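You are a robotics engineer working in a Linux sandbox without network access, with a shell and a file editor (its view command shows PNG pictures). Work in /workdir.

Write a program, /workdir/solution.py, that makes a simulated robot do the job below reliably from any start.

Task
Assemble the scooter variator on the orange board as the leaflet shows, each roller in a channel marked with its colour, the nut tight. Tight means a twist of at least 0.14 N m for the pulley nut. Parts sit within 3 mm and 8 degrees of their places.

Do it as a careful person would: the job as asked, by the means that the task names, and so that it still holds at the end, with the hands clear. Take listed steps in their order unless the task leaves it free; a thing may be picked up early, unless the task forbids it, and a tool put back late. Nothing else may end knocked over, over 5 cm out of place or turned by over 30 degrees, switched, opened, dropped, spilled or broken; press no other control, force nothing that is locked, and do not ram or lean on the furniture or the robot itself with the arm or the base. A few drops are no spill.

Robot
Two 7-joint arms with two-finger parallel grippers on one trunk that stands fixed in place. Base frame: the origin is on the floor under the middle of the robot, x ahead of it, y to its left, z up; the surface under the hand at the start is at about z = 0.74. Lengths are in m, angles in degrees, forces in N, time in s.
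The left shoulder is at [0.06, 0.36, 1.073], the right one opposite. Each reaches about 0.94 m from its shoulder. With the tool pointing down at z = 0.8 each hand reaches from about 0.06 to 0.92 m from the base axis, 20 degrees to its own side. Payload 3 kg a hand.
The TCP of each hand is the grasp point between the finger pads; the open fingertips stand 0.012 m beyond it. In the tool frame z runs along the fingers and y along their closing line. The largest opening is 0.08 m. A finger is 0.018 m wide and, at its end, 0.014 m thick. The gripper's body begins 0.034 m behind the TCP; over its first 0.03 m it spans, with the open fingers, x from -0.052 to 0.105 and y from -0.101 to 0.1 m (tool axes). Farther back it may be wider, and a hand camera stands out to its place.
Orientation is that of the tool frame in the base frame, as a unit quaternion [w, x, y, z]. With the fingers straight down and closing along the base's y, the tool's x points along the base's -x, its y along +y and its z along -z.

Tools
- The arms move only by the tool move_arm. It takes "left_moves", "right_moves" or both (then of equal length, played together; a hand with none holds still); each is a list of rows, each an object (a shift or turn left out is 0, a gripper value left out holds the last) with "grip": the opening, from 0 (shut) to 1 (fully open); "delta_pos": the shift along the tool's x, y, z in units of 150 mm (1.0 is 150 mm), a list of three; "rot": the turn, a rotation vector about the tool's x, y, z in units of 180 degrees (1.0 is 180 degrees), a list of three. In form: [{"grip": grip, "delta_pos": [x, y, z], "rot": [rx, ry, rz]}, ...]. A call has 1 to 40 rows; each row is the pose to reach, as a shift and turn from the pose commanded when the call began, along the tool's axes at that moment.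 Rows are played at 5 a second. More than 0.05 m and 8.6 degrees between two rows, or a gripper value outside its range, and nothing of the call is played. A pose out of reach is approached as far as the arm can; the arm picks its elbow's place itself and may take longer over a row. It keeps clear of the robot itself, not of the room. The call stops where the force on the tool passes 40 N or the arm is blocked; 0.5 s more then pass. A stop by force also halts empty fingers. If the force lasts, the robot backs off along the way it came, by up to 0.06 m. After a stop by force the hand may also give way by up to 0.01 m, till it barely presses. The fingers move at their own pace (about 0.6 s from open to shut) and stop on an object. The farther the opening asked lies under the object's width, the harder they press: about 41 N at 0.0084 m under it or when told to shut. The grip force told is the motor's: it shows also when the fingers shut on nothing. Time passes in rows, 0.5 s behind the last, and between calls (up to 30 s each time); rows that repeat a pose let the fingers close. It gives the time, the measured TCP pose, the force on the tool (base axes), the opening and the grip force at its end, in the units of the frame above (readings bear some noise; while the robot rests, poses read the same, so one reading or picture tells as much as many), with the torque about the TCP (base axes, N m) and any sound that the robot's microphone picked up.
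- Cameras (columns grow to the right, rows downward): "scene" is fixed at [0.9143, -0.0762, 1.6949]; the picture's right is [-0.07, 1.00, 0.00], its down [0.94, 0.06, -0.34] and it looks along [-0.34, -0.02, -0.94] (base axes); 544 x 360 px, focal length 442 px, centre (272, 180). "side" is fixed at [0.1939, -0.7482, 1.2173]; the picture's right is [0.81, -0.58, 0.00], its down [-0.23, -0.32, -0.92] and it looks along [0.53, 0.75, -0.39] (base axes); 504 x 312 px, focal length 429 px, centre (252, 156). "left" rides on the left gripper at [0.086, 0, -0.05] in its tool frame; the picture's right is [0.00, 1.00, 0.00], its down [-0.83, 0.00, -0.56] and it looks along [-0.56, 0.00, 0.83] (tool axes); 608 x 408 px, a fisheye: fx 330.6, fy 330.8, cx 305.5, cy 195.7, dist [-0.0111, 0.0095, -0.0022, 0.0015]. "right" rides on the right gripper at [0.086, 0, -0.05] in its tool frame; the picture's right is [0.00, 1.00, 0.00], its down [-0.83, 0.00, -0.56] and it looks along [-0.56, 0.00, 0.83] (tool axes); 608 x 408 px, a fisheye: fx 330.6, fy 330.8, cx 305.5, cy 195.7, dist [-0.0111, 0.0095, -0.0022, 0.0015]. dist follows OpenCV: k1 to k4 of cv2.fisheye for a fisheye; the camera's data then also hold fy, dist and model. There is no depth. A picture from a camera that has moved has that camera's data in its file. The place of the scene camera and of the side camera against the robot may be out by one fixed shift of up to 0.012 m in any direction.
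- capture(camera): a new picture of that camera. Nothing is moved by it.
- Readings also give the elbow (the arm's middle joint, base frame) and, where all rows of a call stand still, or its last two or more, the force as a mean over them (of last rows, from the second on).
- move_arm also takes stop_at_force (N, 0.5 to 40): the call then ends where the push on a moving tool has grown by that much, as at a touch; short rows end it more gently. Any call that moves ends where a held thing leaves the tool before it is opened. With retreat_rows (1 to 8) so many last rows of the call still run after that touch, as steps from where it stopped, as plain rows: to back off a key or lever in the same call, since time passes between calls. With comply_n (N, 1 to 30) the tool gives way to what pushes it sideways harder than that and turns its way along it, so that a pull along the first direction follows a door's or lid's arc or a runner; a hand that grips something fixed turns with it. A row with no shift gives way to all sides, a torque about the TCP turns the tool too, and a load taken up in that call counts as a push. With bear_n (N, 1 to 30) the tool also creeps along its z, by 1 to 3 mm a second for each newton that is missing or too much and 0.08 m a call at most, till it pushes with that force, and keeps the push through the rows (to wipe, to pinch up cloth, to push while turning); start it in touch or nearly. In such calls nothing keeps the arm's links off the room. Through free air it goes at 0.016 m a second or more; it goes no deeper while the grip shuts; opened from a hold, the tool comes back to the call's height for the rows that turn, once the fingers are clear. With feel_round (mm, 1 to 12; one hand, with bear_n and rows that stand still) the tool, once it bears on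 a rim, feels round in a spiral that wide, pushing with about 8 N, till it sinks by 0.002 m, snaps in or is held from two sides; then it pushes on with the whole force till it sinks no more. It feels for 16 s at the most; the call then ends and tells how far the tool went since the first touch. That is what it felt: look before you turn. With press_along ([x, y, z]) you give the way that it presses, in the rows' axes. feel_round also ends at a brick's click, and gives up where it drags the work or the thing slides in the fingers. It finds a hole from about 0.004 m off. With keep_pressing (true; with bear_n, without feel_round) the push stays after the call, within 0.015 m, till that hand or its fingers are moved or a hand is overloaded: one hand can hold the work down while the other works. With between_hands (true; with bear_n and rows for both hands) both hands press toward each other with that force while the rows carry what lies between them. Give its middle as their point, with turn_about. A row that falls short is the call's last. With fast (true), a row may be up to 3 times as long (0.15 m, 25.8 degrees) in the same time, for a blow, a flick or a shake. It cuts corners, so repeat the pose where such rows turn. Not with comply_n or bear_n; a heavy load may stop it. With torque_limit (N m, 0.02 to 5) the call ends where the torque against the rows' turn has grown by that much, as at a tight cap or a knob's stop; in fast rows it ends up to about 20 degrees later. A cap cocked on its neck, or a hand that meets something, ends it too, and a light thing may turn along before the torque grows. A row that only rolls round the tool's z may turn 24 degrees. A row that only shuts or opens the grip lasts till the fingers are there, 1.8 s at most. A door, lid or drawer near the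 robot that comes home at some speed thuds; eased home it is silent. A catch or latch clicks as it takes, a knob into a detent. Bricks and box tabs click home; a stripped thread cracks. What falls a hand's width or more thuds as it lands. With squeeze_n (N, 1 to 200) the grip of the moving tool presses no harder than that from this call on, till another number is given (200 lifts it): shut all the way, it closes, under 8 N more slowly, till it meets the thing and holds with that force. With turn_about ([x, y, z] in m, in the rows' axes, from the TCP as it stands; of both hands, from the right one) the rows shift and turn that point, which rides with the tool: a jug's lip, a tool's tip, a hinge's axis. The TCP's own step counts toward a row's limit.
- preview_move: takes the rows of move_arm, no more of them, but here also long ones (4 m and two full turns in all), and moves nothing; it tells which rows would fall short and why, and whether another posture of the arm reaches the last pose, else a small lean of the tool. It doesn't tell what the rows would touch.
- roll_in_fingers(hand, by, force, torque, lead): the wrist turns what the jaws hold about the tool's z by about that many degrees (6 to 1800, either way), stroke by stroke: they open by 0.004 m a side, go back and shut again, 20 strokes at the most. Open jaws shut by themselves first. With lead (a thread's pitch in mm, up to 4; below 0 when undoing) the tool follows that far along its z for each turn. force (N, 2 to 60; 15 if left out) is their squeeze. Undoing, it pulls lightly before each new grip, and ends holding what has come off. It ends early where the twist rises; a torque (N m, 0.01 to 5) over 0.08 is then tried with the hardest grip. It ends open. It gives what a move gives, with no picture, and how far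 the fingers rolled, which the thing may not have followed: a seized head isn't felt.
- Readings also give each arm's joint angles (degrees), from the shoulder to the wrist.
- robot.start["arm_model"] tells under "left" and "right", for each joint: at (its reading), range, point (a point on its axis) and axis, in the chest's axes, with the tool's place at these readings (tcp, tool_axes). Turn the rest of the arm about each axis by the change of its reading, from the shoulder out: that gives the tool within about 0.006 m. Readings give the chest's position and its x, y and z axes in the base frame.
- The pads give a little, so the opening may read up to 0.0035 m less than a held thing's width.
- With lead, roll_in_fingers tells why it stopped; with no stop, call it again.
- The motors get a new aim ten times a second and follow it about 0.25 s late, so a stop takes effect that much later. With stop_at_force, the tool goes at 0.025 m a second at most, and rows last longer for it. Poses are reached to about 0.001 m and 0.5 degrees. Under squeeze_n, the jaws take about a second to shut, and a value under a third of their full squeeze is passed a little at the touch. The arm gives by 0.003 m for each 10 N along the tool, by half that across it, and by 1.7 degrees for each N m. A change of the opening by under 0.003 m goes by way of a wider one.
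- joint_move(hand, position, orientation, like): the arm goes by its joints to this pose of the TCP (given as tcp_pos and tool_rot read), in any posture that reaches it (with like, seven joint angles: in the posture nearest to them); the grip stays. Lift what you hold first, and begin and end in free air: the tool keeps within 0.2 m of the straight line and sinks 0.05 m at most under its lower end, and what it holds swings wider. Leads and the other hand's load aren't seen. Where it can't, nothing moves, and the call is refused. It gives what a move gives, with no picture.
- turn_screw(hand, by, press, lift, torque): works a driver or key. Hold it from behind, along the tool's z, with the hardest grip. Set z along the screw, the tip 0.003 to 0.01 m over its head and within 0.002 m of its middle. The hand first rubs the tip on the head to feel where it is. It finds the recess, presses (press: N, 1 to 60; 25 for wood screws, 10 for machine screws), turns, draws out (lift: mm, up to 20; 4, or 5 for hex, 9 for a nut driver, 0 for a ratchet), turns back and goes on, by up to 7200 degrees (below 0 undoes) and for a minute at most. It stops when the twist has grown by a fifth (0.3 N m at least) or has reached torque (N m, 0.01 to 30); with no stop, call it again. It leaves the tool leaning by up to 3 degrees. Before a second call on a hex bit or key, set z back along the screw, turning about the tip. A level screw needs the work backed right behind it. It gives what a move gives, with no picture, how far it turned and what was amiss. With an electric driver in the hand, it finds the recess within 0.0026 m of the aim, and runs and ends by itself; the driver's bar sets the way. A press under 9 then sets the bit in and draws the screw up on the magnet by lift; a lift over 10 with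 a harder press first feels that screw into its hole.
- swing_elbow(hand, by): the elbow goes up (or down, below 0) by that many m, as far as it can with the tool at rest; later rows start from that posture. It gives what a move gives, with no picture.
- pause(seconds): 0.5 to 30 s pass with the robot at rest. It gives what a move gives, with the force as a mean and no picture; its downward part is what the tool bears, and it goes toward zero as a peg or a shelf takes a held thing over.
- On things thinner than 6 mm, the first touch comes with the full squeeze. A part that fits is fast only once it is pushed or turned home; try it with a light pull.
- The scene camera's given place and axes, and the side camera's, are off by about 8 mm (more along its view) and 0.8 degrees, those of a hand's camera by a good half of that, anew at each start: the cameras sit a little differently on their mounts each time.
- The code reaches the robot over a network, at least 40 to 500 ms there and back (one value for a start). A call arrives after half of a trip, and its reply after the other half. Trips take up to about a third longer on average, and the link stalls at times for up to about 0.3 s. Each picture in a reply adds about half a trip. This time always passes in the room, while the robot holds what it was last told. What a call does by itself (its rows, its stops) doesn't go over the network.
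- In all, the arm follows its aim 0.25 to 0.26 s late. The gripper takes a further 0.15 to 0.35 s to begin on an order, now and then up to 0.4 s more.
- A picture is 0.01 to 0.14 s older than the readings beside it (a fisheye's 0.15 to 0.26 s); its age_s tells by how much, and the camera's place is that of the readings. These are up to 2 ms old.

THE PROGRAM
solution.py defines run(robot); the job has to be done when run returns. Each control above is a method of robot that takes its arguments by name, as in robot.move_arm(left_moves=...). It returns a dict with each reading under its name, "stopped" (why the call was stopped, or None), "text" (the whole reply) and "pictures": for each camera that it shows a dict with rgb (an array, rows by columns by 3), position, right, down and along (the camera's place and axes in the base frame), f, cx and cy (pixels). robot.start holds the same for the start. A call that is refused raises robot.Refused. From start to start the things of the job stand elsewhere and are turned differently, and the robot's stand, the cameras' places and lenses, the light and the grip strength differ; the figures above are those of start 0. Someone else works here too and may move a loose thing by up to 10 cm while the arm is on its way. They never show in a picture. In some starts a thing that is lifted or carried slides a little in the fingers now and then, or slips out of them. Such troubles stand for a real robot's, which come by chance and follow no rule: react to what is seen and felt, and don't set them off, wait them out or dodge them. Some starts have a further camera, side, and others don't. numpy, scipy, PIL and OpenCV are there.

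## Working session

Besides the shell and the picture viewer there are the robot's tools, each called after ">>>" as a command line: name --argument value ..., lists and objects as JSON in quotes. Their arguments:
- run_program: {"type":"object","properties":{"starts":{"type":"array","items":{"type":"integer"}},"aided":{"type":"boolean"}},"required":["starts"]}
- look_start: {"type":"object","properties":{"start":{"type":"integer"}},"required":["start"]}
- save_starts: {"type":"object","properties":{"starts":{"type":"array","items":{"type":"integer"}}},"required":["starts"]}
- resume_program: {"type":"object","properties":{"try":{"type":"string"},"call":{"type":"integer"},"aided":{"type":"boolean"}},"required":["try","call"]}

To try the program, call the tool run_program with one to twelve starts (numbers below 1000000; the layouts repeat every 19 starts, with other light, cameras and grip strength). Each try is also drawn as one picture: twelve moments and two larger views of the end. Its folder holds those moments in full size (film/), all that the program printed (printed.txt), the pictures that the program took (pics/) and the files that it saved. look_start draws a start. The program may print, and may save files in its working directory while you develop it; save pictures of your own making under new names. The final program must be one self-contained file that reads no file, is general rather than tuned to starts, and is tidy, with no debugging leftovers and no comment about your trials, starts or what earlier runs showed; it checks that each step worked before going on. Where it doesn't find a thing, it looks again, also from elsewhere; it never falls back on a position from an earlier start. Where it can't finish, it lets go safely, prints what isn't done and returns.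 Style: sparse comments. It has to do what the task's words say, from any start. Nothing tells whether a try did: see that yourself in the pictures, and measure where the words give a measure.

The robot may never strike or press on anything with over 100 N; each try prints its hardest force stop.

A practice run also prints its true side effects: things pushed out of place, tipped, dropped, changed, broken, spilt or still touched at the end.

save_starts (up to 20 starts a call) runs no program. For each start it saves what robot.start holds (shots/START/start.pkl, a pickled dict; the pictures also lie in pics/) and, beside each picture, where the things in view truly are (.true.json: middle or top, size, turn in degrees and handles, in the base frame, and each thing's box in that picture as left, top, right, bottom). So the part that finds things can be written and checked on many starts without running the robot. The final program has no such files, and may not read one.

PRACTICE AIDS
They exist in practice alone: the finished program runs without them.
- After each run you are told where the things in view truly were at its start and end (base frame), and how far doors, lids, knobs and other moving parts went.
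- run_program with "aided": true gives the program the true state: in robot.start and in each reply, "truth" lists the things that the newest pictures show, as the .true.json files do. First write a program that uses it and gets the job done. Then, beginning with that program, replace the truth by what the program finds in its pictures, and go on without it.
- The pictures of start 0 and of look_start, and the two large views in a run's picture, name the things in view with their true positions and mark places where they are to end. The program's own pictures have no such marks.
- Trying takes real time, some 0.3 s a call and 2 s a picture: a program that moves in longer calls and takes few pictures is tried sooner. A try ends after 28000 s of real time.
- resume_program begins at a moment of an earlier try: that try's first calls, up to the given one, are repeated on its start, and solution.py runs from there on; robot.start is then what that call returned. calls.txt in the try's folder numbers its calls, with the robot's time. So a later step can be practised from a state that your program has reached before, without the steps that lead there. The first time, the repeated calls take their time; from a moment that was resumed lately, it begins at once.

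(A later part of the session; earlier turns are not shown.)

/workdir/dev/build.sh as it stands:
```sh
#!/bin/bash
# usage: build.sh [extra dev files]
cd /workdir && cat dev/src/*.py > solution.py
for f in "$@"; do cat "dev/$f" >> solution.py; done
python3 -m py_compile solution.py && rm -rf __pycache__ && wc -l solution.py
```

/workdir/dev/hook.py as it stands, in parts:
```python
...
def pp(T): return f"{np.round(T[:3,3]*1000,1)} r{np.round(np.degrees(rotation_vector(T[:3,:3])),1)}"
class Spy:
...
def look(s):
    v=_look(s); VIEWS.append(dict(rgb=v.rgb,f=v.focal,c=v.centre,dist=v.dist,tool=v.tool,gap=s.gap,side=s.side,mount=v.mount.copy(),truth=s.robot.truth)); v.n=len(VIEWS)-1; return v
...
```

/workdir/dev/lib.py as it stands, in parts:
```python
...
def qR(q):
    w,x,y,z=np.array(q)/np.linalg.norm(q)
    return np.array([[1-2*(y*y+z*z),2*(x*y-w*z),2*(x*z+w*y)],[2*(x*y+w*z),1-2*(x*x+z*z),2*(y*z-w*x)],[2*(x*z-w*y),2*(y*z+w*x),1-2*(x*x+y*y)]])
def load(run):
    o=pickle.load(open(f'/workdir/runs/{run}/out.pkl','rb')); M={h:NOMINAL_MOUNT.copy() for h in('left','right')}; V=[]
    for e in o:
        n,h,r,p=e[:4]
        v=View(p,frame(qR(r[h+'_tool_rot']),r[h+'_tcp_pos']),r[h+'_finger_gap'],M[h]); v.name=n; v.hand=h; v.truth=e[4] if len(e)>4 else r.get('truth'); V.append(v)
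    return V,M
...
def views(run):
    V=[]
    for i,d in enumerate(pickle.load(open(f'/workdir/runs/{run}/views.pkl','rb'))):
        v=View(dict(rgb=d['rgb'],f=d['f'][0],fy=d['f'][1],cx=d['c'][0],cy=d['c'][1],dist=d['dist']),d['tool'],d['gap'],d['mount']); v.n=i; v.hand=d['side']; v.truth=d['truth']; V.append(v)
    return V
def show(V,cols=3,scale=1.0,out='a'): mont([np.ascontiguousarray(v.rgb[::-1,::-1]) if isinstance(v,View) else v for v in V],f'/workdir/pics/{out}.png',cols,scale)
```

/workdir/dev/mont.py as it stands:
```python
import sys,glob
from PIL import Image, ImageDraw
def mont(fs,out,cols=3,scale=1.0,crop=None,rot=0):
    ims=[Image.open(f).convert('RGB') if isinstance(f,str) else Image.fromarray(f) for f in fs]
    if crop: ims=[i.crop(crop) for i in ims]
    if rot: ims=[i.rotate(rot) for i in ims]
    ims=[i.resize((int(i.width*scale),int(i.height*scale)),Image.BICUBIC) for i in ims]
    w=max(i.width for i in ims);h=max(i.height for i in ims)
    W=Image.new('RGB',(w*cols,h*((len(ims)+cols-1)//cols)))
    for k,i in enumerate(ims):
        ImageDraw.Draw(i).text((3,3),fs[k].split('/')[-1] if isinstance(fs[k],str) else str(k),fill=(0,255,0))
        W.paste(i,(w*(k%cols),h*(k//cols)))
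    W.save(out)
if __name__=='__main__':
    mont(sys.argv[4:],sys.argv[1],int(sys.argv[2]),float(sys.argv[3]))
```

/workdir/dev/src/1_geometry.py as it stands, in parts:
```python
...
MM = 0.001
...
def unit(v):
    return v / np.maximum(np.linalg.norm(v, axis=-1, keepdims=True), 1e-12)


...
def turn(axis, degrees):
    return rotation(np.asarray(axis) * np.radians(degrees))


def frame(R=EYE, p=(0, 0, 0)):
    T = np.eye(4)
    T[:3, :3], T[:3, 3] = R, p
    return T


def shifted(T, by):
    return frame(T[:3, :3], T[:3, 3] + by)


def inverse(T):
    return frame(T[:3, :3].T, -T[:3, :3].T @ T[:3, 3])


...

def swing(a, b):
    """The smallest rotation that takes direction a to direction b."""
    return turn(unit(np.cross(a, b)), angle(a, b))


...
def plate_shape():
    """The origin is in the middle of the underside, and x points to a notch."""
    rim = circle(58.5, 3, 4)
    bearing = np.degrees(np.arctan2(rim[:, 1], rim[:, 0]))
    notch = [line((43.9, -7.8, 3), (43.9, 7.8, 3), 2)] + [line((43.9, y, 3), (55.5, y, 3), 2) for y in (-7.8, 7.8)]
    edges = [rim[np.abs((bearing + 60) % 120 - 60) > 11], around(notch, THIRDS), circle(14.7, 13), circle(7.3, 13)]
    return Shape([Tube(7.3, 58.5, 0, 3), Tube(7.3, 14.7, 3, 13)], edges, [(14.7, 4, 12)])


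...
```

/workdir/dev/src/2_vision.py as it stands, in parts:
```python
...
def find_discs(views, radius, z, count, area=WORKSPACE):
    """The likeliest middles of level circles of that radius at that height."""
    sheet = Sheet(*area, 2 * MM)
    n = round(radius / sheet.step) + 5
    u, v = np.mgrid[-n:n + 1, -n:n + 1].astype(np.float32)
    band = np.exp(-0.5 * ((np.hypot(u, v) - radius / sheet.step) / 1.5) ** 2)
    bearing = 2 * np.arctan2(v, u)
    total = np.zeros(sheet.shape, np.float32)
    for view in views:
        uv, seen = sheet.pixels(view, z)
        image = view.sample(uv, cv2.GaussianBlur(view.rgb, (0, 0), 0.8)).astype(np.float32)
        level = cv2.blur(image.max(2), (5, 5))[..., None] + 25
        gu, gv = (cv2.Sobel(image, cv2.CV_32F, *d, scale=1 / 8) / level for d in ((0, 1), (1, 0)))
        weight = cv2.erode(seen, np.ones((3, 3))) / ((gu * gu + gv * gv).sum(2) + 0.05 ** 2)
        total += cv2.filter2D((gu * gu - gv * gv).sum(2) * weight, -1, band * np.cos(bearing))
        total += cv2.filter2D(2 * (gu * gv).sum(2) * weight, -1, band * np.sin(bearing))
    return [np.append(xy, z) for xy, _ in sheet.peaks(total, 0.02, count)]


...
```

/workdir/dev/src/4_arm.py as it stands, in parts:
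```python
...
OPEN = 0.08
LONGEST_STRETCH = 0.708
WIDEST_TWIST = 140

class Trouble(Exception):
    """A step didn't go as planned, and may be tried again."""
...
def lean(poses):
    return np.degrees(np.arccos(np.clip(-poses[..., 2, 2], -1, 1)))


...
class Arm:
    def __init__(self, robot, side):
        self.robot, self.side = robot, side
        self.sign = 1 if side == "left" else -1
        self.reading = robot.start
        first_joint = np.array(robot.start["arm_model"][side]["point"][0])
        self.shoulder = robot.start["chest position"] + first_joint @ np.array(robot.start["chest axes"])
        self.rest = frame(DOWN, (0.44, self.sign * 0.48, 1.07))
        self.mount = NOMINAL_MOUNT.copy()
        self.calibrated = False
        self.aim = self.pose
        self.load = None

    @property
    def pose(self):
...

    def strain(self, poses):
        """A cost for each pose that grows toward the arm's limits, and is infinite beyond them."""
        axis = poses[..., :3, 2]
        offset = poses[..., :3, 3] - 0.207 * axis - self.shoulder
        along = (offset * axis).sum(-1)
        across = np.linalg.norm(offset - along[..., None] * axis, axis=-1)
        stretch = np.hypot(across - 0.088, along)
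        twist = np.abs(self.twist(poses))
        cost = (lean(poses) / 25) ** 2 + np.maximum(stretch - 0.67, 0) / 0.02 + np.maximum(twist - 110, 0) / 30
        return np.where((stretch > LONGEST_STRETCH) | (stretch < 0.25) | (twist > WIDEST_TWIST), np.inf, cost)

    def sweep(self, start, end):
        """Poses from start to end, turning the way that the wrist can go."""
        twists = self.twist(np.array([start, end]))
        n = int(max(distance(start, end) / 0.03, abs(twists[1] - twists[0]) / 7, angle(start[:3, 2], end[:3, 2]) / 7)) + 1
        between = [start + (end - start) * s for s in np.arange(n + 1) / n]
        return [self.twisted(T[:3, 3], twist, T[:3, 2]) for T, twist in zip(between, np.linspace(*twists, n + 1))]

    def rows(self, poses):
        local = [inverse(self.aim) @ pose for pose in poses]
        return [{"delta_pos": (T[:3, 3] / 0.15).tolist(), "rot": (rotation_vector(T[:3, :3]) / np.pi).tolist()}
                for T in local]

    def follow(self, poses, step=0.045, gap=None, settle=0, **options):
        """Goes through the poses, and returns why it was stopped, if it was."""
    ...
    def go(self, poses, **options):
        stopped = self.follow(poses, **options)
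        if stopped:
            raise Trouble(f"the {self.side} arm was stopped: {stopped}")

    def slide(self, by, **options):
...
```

View /workdir/start0/pics/000_scene.png

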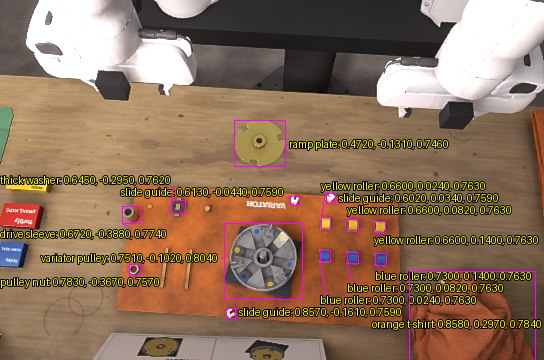

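```bash
cd /workdir/dev; cat > t7.py <<'E'
from lib import *
V=views('014_start1')
show([V[i] for i in (51,54,56,59)],2,1.3)
for i in (51,59):
  for t in V[i].truth:
    if 'guide' in t['name'] or 'pulley' in t['name'] or 'plate' in t['name'] or 'sleeve' in t['name']: print(i,t['name'],t['centre'],t['yaw'],t['tilt'])
E
python3 t7.py; grep -n "stopped=" ../runs/014_start1/log.txt | cut -c1-200 | head -30; cat ../runs/014_start1/printed.txt | head
```

```text
51 variator pulley [0.731, -0.062, 0.804] 47.0 0
51 slide guide [0.768, -0.097, 0.831] -43.0 0
51 slide guide [0.743, -0.012, 0.831] 78.0 0
51 slide guide [0.681, -0.077, 0.831] -163.0 0
51 drive sleeve [0.731, -0.062, 0.803] -39.0 0
51 ramp plate [0.741, -0.227, 0.767] -88.0 0
51 pulley nut [0.543, -0.386, 0.745] -103.0 0
59 variator pulley [0.731, -0.062, 0.804] 47.0 0
59 slide guide [0.768, -0.097, 0.831] -43.0 0
59 slide guide [0.743, -0.012, 0.831] 77.0 0
59 slide guide [0.682, -0.077, 0.831] -163.0 0
59 drive sleeve [0.731, -0.062, 0.803] -39.0 0
59 ramp plate [0.731, -0.061, 0.875] -73.0 0
59 pulley nut [0.543, -0.386, 0.745] -103.0 0
60:  #177 move_arm t=332.5 stopped=stopped in row 4 (left hand): the force on the tool changed  F=[0.2, 0.8, 1.7] gap=0.014
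67:  #199 move_arm t=369.4 stopped=stopped in row 4 (left hand): the force on the tool changed  F=[0.7, 0.2, 1.4] gap=0.0215
79:  #228 joint_move t=422.0 stopped=None F=[-0.6, -0.6, 0.2] gap=0.0599
88:  #248 move_arm t=473.7 stopped=stopped in row 1 (right hand): the force on the tool passed  F=[-0.4, -0.9, 1.1] gap=0.0371
98:  #271 move_arm t=513.6 stopped=stopped in row 10 (right hand): the force on the tool change F=[0.4, 0.1, 0.5] gap=0.0144
109:  #299 move_arm t=560.9 stopped=stopped in row 10 (right hand): the force on the tool change F=[0.0, 0.6, 0.2] gap=0.0141
130:  #355 move_arm t=656.8 stopped=stopped in row 5 (right hand): the force on the tool changed F=[0.0, 0.9, -3.1] gap=0.0299
135:  #361 move_arm t=665.3 stopped=stopped in row 9 (right hand): the force on the tool changed F=[-0.7, 0.6, -2.3] gap=0.0299
140:  #370 move_arm t=677.8 stopped=stopped in row 11 (right hand): the force on the tool change F=[0.3, 0.1, -1.9] gap=0.0299
145:  #379 move_arm t=690.3 stopped=stopped in row 11 (right hand): the force on the tool change F=[0.1, 0.1, -1.6] gap=0.0299
150:  #385 move_arm t=699.6 stopped=stopped in row 10 (right hand): the force on the tool change F=[0.1, 0.1, -2.2] gap=0.0299
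155:  #392 move_arm t=709.9 stopped=stopped in row 11 (right hand): the force on the tool change F=[0.2, 0.3, -2.7] gap=0.0299
```

View /workdir/pics/a.png

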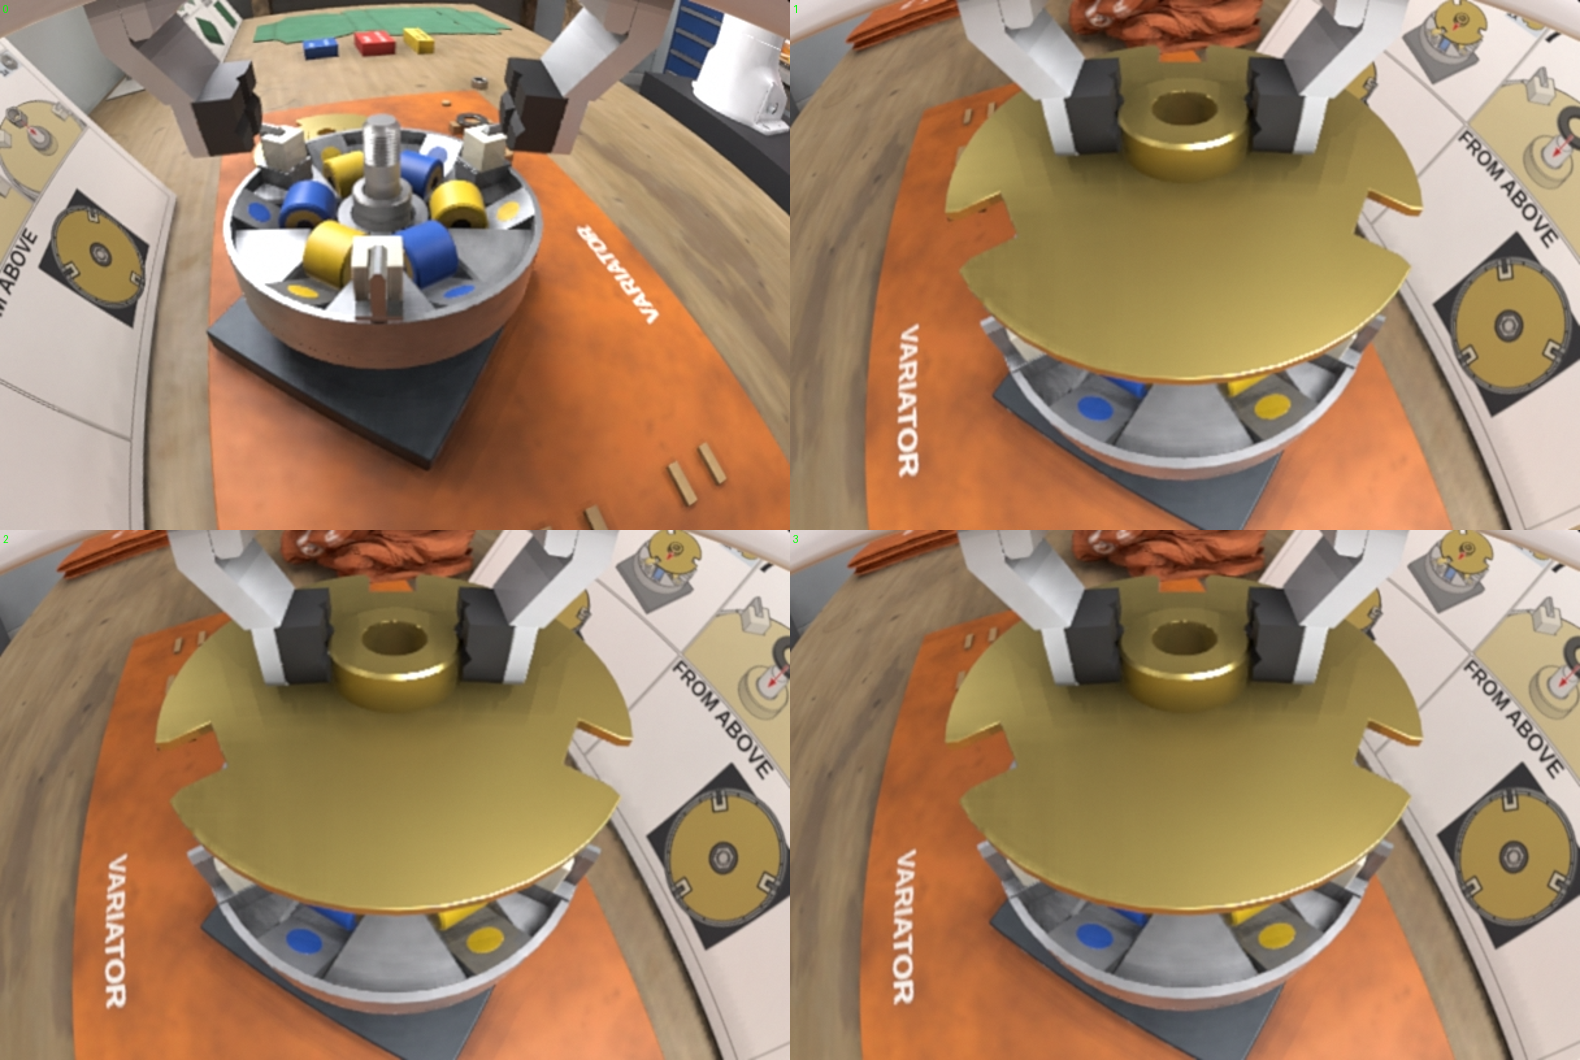

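```bash
cd /workdir; sed -n 76,112p runs/014_start1/log.txt | cut -c1-220
cat > dev/run2.py <<'E'
def run(robot):
    r=robot.start
    robot.start=dict(r,arm_model=pickle.load(open('/workdir/shots/1/start.pkl','rb'))['arm_model'])
    robot=Spy(robot)
    a=Arm(robot,'right'); P0=a.pose
    def J(n): print(n,a.reading['time'],pp(inverse(P0)@a.pose),a.reading['right_contact_force'],a.reading['right_moment'],a.reading['stopped'])
    J('start')
    a.follow([a.aim],settle=6,bear_n=4); J('bear'); print(a.reading['text'][-600:]); a.aim=a.pose
    for amp,lat in ((1.5,0),(3,0),(0,1),(2,1),(3,1.5)):
        B=a.aim; rows=[]
        for k in range(1,25):
            ph=2*np.pi*k/12
            rows.append(B@frame(turn(Z,amp*np.sin(ph*1.5)),np.array([np.cos(ph)*(k<24),np.sin(ph),0])*lat*MM))
        a.follow(rows,bear_n=4); J(f'wiggle {amp} {lat}')
        a.aim=shifted(a.aim,(a.pose-a.aim)[2,3]*Z)
        if (a.pose-P0)[2,3]<-.01: break
    v=a.look()
    pickle.dump(VIEWS,open('views.pkl','wb'))
E
dev/build.sh hook.py run2.py
```

```text
  entry 12.2 release 7.7 height 7.2 F [-0.8  0.   0.6] tool err [-0.47 -0.46 -0.48]
  put v35 q=0.62 n=34 d=[-2.3  2.4  0.6] r[-4.  -5.2 -0.1]
TAKE drive sleeve #226 t=411.1,261.8
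  #228 joint_move t=422.0 stopped=None F=[-0.6, -0.6, 0.2] gap=0.0599
  identify drive sleeve v37 q=0.59 n=193 at [588.27 -69.06 774.39] d=[0.  0.3 0.4] r[-0.   0.2  2. ]
  align 1 err [-0.37  0.17 -0.67]
  align 0 err [-0.19  0.3   0.09]
  right cost 2.1 width 23.9 open 37.9 gap 23.1 lean 0 seat=True goal [ 0.  0. 51.] load [ 0.22  0.   23.21]
  check_load v38 q=0.62 n=79 d=[-0.   0.1 -0.1] r[0.7 0.2 0. ]
  refit_pulley v38 q=0.69 n=467 d=[-0.  -0.4 -1.5] r[ 0.  -0.1  0.2]
  align 3 err [-0.36 -0.02  0.63]
  entry 77.3 release 11.3 height 10.0 F [-0.2  0.5  2.7] tool err [ 0.11 -0.65  0.24]
  #248 move_arm t=473.7 stopped=stopped in row 1 (right hand): the force on the tool passed  F=[-0.4, -0.9, 1.1] gap=0.0371
  put v39 q=0.76 n=48 d=[ 0.3 -0.   0.4] r[ 0.3  0.7 -0. ]
TAKE slide guide #252 t=422.0,478.0
  identify slide guide v41 q=0.80 n=149 at [494.28  80.15 747.66] d=[ 0.1 -0.2 -1.1] r[-0.5  1.3 -0.3]
  align 1 err [ 0.71 -0.03  0.8 ]
  align 0 err [0.72 0.39 0.25]
  right cost 0.4 width 14.4 open 28.4 gap 14.4 lean 1 seat=True goal [-25.8  -44.69  79.  ] load [-0.68  0.    7.35]
  check_load v42 q=0.65 n=54 d=[-0.   0.   0.1] r[ 0.   0.2 -0. ]
  refit_pulley v42 q=0.67 n=325 d=[0.6 0.5 0.1] r[ 0.3 -0.1 -0.4]
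  align 3 err [-0.23 -0.05  0.11]
  #271 move_arm t=513.6 stopped=stopped in row 10 (right hand): the force on the tool change F=[0.4, 0.1, 0.5] gap=0.0144
  entry 19.9 release 0.4 height 0.5 F [ 2.3 -2.1 -0.9] tool err [-0.31  0.54 -1.29]
  put v43 q=0.79 n=74 d=[ 0.1 -0.3  0.5] r[ 0.4  1.6 -0.3]
TAKE slide guide #277 t=422.0,521.1
  identify slide guide v45 q=0.86 n=116 at [509.95 159.98 747.8 ] d=[-0.   0.   0.8] r[-0.8 -1.  -0. ]
  align 5 err [-0.63 -0.13 -0.44]
  align 0 err [-0.86 -0.36 -0.68]
  right cost 0.6 width 14.4 open 28.4 gap 14.1 lean 1 seat=True goal [51.6  0.  79. ] load [0.74 0.   8.09]
  check_load v46 q=0.56 n=28 d=[0.  0.  0.5] r[-0.  0.  0.]
  refit_pulley v46 q=0.56 n=346 d=[-0.4  0.2 -0. ] r[-0.  -0.   0.1]
  align 3 err [ 0.66  0.28 -0.07]
  #299 move_arm t=560.9 stopped=stopped in row 10 (right hand): the force on the tool change F=[0.0, 0.6, 0.2] gap=0.0141
  entry 20.0 release 0.0 height 1.3 F [0.4 1.2 0.1] tool err [ 0.58 -0.57 -2.37]
  put v47 q=0.82 n=52 d=[-0.5 -0.3  1.2] r[1.7 1.2 0.7]
TAKE slide guide #305 t=422.0,568.3
1345 solution.py
```

>>> resume_program --try "014_start1" --call 361 --aided true

```text
start 1: the program ran to its end; ended at 692 s after 8 calls; force stops 0; side effects: va pulley is still touched; picture: runs/015_start1/film.png
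truly, at the start (base frame, m): variator pulley middle [0.731, -0.062, 0.804], turned 47.0 degrees; yellow roller middle [0.611, 0.189, 0.763], turned -178.0 degrees; blue roller middle [0.681, 0.191, 0.763], turned -178.0 degrees; yellow roller middle [0.613, 0.131, 0.763], turned -178.0 degrees; blue roller middle [0.683, 0.134, 0.763], turned -178.0 degrees; yellow roller middle [0.615, 0.073, 0.763], turned -178.0 degrees; blue roller middle [0.685, 0.076, 0.763], turned -178.0 degrees; slide guide middle [0.51, 0.16, 0.747], turned 63.0 degrees; slide guide middle [0.66, 0.283, 0.747], turned 51.0 degrees; slide guide middle [0.649, 0.069, 0.759], turned 162.0 degrees; drive sleeve middle [0.588, -0.069, 0.774], turned -97.0 degrees; ramp plate middle [0.741, -0.227, 0.767], turned -88.0 degrees; thick washer middle [0.612, -0.246, 0.762], turned -88.0 degrees; pulley nut middle [0.543, -0.386, 0.745], turned -103.0 degrees; orange t-shirt middle [0.808, 0.348, 0.784]; orange job board middle [0.69, -0.053, 0.753], turned -88.0 degrees
truly, at the end (base frame, m): variator pulley middle [0.731, -0.062, 0.804], turned 47.0 degrees; yellow roller middle [0.7, -0.054, 0.814], turned -13.0 degrees; blue roller middle [0.722, -0.033, 0.813], turned 108.0 degrees; yellow roller middle [0.752, -0.039, 0.814], turned 47.0 degrees; blue roller middle [0.71, -0.085, 0.814], turned 47.0 degrees; yellow roller middle [0.74, -0.092, 0.814], turned 107.0 degrees; blue roller middle [0.762, -0.069, 0.813], turned -13.0 degrees; slide guide middle [0.768, -0.097, 0.832], turned -43.0 degrees; slide guide middle [0.743, -0.011, 0.831], turned 77.0 degrees; slide guide middle [0.681, -0.076, 0.831], turned -163.0 degrees; drive sleeve middle [0.731, -0.061, 0.803], turned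 -37.0 degrees; ramp plate middle [0.74, -0.226, 0.767], turned -87.0 degrees; thick washer middle [0.612, -0.246, 0.762], turned -88.0 degrees; pulley nut middle [0.543, -0.386, 0.745], turned -103.0 degrees; orange job board middle [0.69, -0.053, 0.753], turned -88.0 degrees; variator leaflet middle [0.957, -0.004, 0.873], turned -88.0 degrees
start 659.3 [0. 0. 0.] r[0. 0. 0.] [0.2, -0.4, 0.2] [-0.02, 0.01, 0.0] stopped in row 4 (right hand): the force on the tool changed by as much as was asked; the commanded pose now lies on the row's line, as far along as the tool got
bear 661.6 [-0.1 -0.1  0. ] r[ 0.1 -0.1 -0. ] [-1.2, -1.1, 3.8] [-0.02, -0.01, 0.0] None
.0, -26.3, 0.4, 144.6, 0.0, 61.7, -17.8]
left_elbow: [-0.0018, 0.3354, 1.3909]
right_tcp_pos: [0.731, -0.061, 0.8684]
right_tool_rot: [0.002, -0.622, 0.783, 0.003]
right_contact_force: [-1.2, -1.1, 3.8]
right_mean force: [-1.07, -0.56, 3.55]
right_moment: [-0.02, -0.01, 0.0]
right_finger_gap: 0.0001
right_grasp_force: 25.6
right_joint angles: [16.8, 46.9, 9.6, 79.0, -8.2, 54.7, -48.8]
right_elbow: [0.3302, -0.2624, 1.2309]
right joints allow a turn about the tool's z of: [190.0, -180.0]
chest position: [-0.0001, 0.0, 1.073]
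chest axes: [[1.0, 0.0, 0.0001], [0.0, 1.0, 0.0], [-0.0001, 0.0, 1.0]]
wiggle 1.5 0 667.3 [-0.2 -0.5  0.1] r[ 0.5 -0.2 -0. ] [-1.1, -0.5, 4.8] [-0.04, 0.05, 0.0] None
wiggle 3 0 673.0 [ 0.1 -0.1  0.1] r[ 0.3 -0.2 -0.1] [1.1, -0.3, 3.4] [0.0, 0.01, -0.03] None
wiggle 0 1 678.7 [-0.2 -0.7  0.1] r[ 0.3 -0.2 -0.1] [0.1, -0.7, 6.3] [-0.02, 0.02, -0.03] None
wiggle 2 1 684.3 [ 0.1 -0.8  0.1] r[-0.1 -0.2 -0. ] [1.3, -0.4, 5.9] [-0.03, 0.0, -0.04] None
wiggle 3 1.5 690.0 [ 0.5 -0.7  0.1] r[ 0.2 -0.   0.4] [-0.2, 0.6, 2.6] [-0.02, 0.01, -0.03] None
```

```bash
cd /workdir
cat dev/t3.py dev/t4.py; python3 - <<'E'
import sys; sys.path.insert(0,'dev')
from mont import mont
mont([f'shots/{s}/pics/000_scene.png' for s in (1,2,3,4,5,6,8,9,10,13,14,16)],'pics/a.png',4,0.8)
import pickle
s=pickle.load(open('shots/1/start.pkl','rb')); print(list(s.keys())); print(s['arm_model']['left'])
E
```

```text
from lib import *
D=[]
for st in (0,1,7,12):
    V,M=load(f'007_start{st}')
    for h in M:
        C=[v for v in V if v.hand==h and v.name=='calib']
        T=[t for t in C[-1].truth if t['name']=='variator pulley'][0]
        for v in C:
            f=find_pulley([v],area=nearby(np.array(T['centre']),0.15))
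            if f.quality<.55: continue
            p=min((f.pose@frame(turn(Z,a)) for a in THIRDS),key=lambda p:abs((yawof(p)-T['yaw']-270+180)%360-180))
            D.append((v,p))
def score(edges,solids):
    S=Shape(solids,edges); tot=0;n=0
    for v,p in D:
        e=visible_edges(S,p,v,())
        if len(e)<3: continue
        uv,nm=v.normals(e); o,w=v.edge_offsets(uv,nm,1.5); tot+=(w*np.exp(-.5*(o/.6)**2)).sum(); n+=len(e)
    return tot/max(n,1)
drum=[Tube(0,64.9,45,70)]
for name,mk in (('x+',lambda a,z:line((a,-45,z),(a,45,z),4)),('x-',lambda a,z:line((-a,-45,z),(-a,45,z),4)),('y+',lambda a,z:line((-45,a,z),(45,a,z),4)),('y-',lambda a,z:line((-45,-a,z),(45,-a,z),4))):
    r=sorted([(round(score([mk(a,z)],drum+[Box((-50,50),(-50,50),(0,z))]),2),a,z) for a in (range(56,64) if name[0]=="x" else range(64,74)) for z in range(0,20)],reverse=True)[:7]; print(name,[(float(a),b,c) for a,b,c in r])
from lib import *
for k in (YELLOW_ROLLER,DRIVE_SLEEVE,SLIDE_GUIDE,RAMP_PLATE,THICK_WASHER,PULLEY_NUT):
    t=time.time(); g=k.grips; print(k.name,len(g[0]),g[3].sum(),np.unique((g[1]*1000).round()),f'{time.time()-t:.1f}')
t=time.time(); T=Terrain(np.full(FLOOR_PLAN.shape,TABLE,np.float32),[Body(PULLEY,frame(p=(.6,0,.752)))]); print(time.time()-t,len(PULLEY.cloud),len(HAND_CLOUD),len(finger_cloud(20)))
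tool=frame(DOWN,(.6,.1,.9))
for i in range(3):
    t=time.time(); print(T.clearance(tool,.02,1),time.time()-t)
['stopped', 'text', 'time', 'left_tcp_pos', 'left_tool_rot', 'left_contact_force', 'left_moment', 'left_finger_gap', 'left_grasp_force', 'left_joint angles', 'left_elbow', 'right_tcp_pos', 'right_tool_rot', 'right_contact_force', 'right_moment', 'right_finger_gap', 'right_grasp_force', 'right_joint angles', 'right_elbow', 'chest position', 'chest axes', 'pictures', 'arm_model']
{'at': [5.11, -0.58, 2.39, 119.79, 0.03, 60.79, 7.52], 'range': [[-164.0, 164.0], [-99.0, 99.0], [-164.0, 164.0], [6.0, 174.0], [-164.0, 164.0], [-33.0, 179.0], [-209.0, 119.0]], 'point': [[0.06, 0.36, 0.0], [0.06, 0.36, 0.0], [0.0568, 0.3603, 0.316], [0.1386, 0.3495, 0.3168], [0.5108, 0.3005, 0.2015], [0.5108, 0.3005, 0.2015], [0.5981, 0.289, 0.0945]], 'axis': [[0.0, 0.0, -1.0], [0.0891, 0.996, 0.0], [0.0102, -0.0009, -0.9999], [0.1306, 0.9914, 0.0004], [-0.8655, 0.1138, 0.4879], [0.1304, 0.9915, 0.0], [-0.0001, 0.0, 1.0]], 'slides': [False, False, False, False, False, False, False], 'tcp': [0.5981, 0.289, -0.0055], 'tool_axes': [[-1.0, -0.0005, -0.0001], [-0.0005, 1.0, 0.0], [0.0001, 0.0, -1.0]]}
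```

View /workdir/pics/a.png

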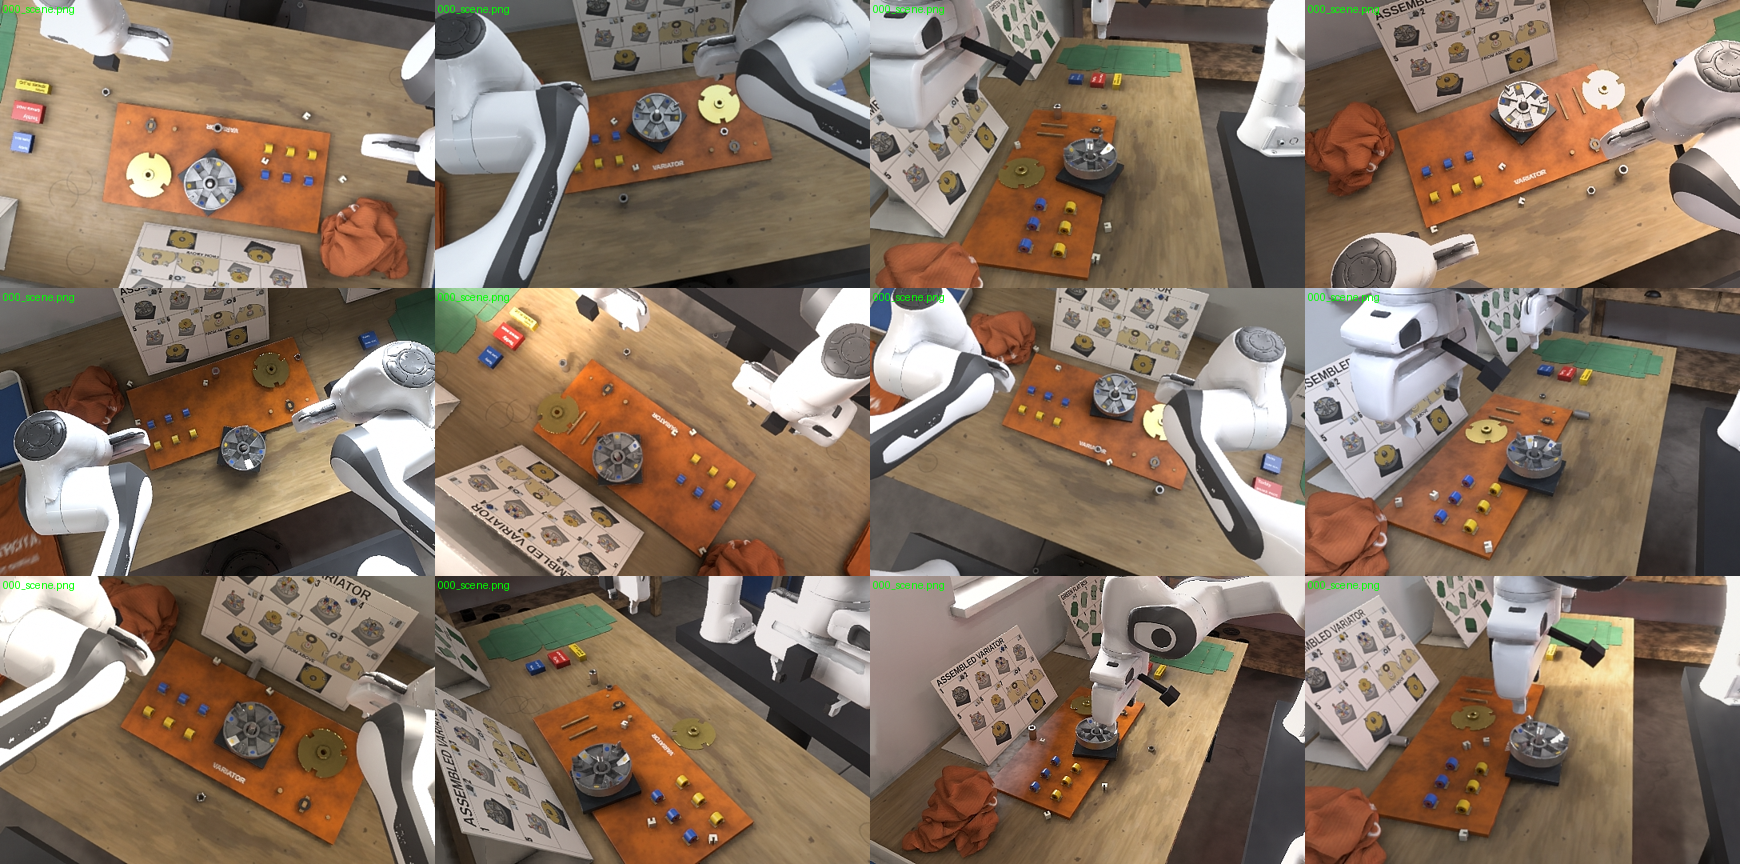

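```bash
cd /workdir; python3 - <<'E'
import re
p='dev/src/4_arm.py'; s=open(p).read()
a=s.index('    def strain(self, poses):'); b=s.index('    def sweep(')
s=s[:a]+'''    def wrist(self, poses):
        """With the elbow over the arm: how far the wrist is from the shoulder, and its three joints' angles."""
        x, z = poses[..., :3, 0], poses[..., :3, 2]
        offset = poses[..., :3, 3] - 0.207 * z - self.shoulder
        hinge = unit(np.cross(Z, offset))
        for _ in range(3):
            centre = offset - 0.088 * unit(np.cross(z, hinge))
            stretch = np.linalg.norm(centre, axis=-1, keepdims=True)
            dip = np.arccos(np.clip((stretch ** 2 + FOREARM ** 2 - UPPER_ARM ** 2) / (2 * stretch * FOREARM), -1, 1)) + 0.21
            side = unit(np.cross(Z, centre))
            forearm = (np.cos(dip) * centre + np.sin(dip) * np.cross(side, centre)) / stretch
            hinge = unit(np.cross(forearm, z))
            hinge *= np.sign(dot(hinge, side))[..., None]
        return (stretch[..., 0], bearing(side, hinge, forearm), bearing(forearm, z, hinge),
                (bearing(np.cross(hinge, z), x, -z) + 45 * self.sign + 180) % 360 - 180)

    def strain(self, poses):
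        """A cost for each pose that grows toward the arm's limits, and is infinite beyond them."""
        stretch, roll, bend, twist = self.wrist(poses)
        roll, twist = np.abs(roll), np.maximum(np.abs(twist), np.abs(self.twist(poses)) - 15)
        cost = (lean(poses) / 25) ** 2 + np.maximum(stretch - 0.67, 0) / 0.02 + np.maximum(twist - 110, 0) / 30
        cost += np.maximum(15 - bend, 0) / 15 + np.maximum(roll - 35, 0) / 20
        for failed in self.failures:
            cost += 8 * np.exp(-(((poses - failed)[..., :3, :] / (0.5, 0.5, 0.5, 0.07)) ** 2).sum((-1, -2)))
        beyond = (stretch > LONGEST_STRETCH) | (stretch < 0.25) | (twist > WIDEST_TWIST) | (bend < -18) | (roll > 70)
        return np.where(beyond, np.inf, cost)

'''+s[b:]
s=s.replace("LONGEST_STRETCH = 0.708\n","UPPER_ARM, FOREARM, LONGEST_STRETCH = 0.3266, 0.3928, 0.708\n")
s=s.replace("        self.load = None\n","        self.load = None\n        self.failures = []\n",1)
s=s.replace('''        if stopped:
            raise Trouble(f"the {self.side} arm was stopped''','''        if stopped:
            self.failures.append(poses[-1])
            raise Trouble(f"the {self.side} arm was stopped''')
open(p,'w').write(s)
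p='dev/src/1_geometry.py'; s=open(p).read()
s=s.replace('''def swing(a, b):''','''def dot(a, b):
    return (a * b).sum(-1)


def bearing(a, b, axis):
    """The angle from a to b about the axis."""
    return np.degrees(np.arctan2(dot(np.cross(a, b), axis), dot(a, b)))


def swing(a, b):''')
s=s.replace("    bearing = np.degrees(np.arctan2(rim[:, 1], rim[:, 0]))\n","").replace("rim[np.abs((bearing + 60)","rim[np.abs((bearing(X, rim[:, :3], Z) + 60)")
open(p,'w').write(s)
p='dev/src/2_vision.py'; s=open(p).read()
s=s.replace("bearing = 2 * np.arctan2(v, u)","phase = 2 * np.arctan2(v, u)").replace("np.cos(bearing)","np.cos(phase)").replace("np.sin(bearing)","np.sin(phase)")
open(p,'w').write(s)
E
cat > dev/t8.py <<'E'
from lib import *
class R: start=pickle.load(open('/workdir/shots/1/start.pkl','rb'))
arms={s:Arm(R,s) for s in('left','right')}
for run in ('007_start1','007_start16'):
  for e in pickle.load(open(f'/workdir/runs/{run}/out.pkl','rb')):
    n,h,r=e[:3]; P=frame(qR(r[h+'_tool_rot']),r[h+'_tcp_pos']); a=arms[h]
    if run[-2:]=='t1': print(n,h,P[:3,3],f'{lean(P):.0f}',np.array(r[h+'_joint angles']),np.array(a.wrist(P)),a.strain(P).round(2))
V,M=load('007_start16'); show([v for v in V if v.name!='calib'],4,.7)
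E
cd dev; python3 t8.py
```

```text
survey left [0.51 0.33 0.98] 20 [  3.1   2.    0.4 127.2   1.4  70.6   2.7] [ 0.46 -1.47 70.69 47.63] 0.63
survey left [0.7  0.31 0.99] 15 [ 3.6 30.1  0.8 85.5  0.9 79.3  4. ] [ 0.63 -1.21 79.32 48.74] 0.36
survey left [0.7  0.08 0.99] 15 [17.9 42.3  6.1 66.1  1.8 85.6 22.6] [ 0.68 -5.64 85.7  65.78] 0.75
survey left [0.51 0.08 0.98] 20 [ 19.1  13.2   9.8 112.8   8.   71.9  25.5] [  0.53 -10.08  72.28  68.91] 0.64
calib left [ 0.69 -0.05  0.95] 10 [27.5 50.5  6.3 58.3  2.8 78.  49. ] [ 0.69 -7.71 78.4  92.01] 1.31
calib left [ 0.69 -0.04  0.92] 12 [ 23.2  39.9  11.   87.4 -10.6  41.6   5.9] [ 0.62  0.36 41.19 45.21] 0.23
calib left [ 0.71 -0.01  0.94] 0 [ 12.4  47.6  26.   70.9 -20.6  65.8 -78. ] [  0.67  -0.24  63.95 -42.74] 0.0
calib left [ 0.7  -0.03  0.95] 5 [   7.2   46.6   35.3   75.9  -31.2   62.5 -135.5] [   0.65    2.96   57.91 -103.95] 0.04
survey right [ 0.51 -0.33  0.98] 20 [  4.8   1.7  -1.3 127.3   1.2  70.9   2.7] [  0.46   1.2   71.09 -47.62] 0.64
survey right [ 0.7  -0.31  0.99] 15 [ 4.9 29.9 -0.9 85.8  1.3 79.4  3.6] [  0.63   0.87  79.38 -48.85] 0.36
survey right [ 0.7  -0.08  0.99] 15 [19.1 42.3  4.8 65.7  2.4 86.1 22.5] [  0.68   5.41  86.22 -66.02] 0.78
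survey right [ 0.51 -0.08  0.98] 20 [ 20.7  13.1   8.5 113.1   8.   71.7  25.7] [  0.53   9.88  72.12 -69.31] 0.64
calib right [ 0.72 -0.06  0.95] 10 [21.3 42.4  2.4 71.7  6.2 72.6 46.8] [  0.67   7.92  72.71 -91.02] 0.16
calib right [ 0.69 -0.08  0.92] 12 [ 17.   29.8   7.5 104.   -6.4  34.8   4.1] [  0.56  -0.3   34.62 -45.25] 0.22
calib right [ 0.74 -0.09  0.94] 0 [  5.2  42.7  22.4  77.9 -16.9  62.6 -79. ] [ 0.65  0.11 61.33 42.69] 0.0
calib right [ 0.75 -0.07  0.95] 5 [   1.2   45.2   31.7   76.3  -28.    61.6 -136.8] [  0.65  -2.96  57.79 103.98] 0.04
```

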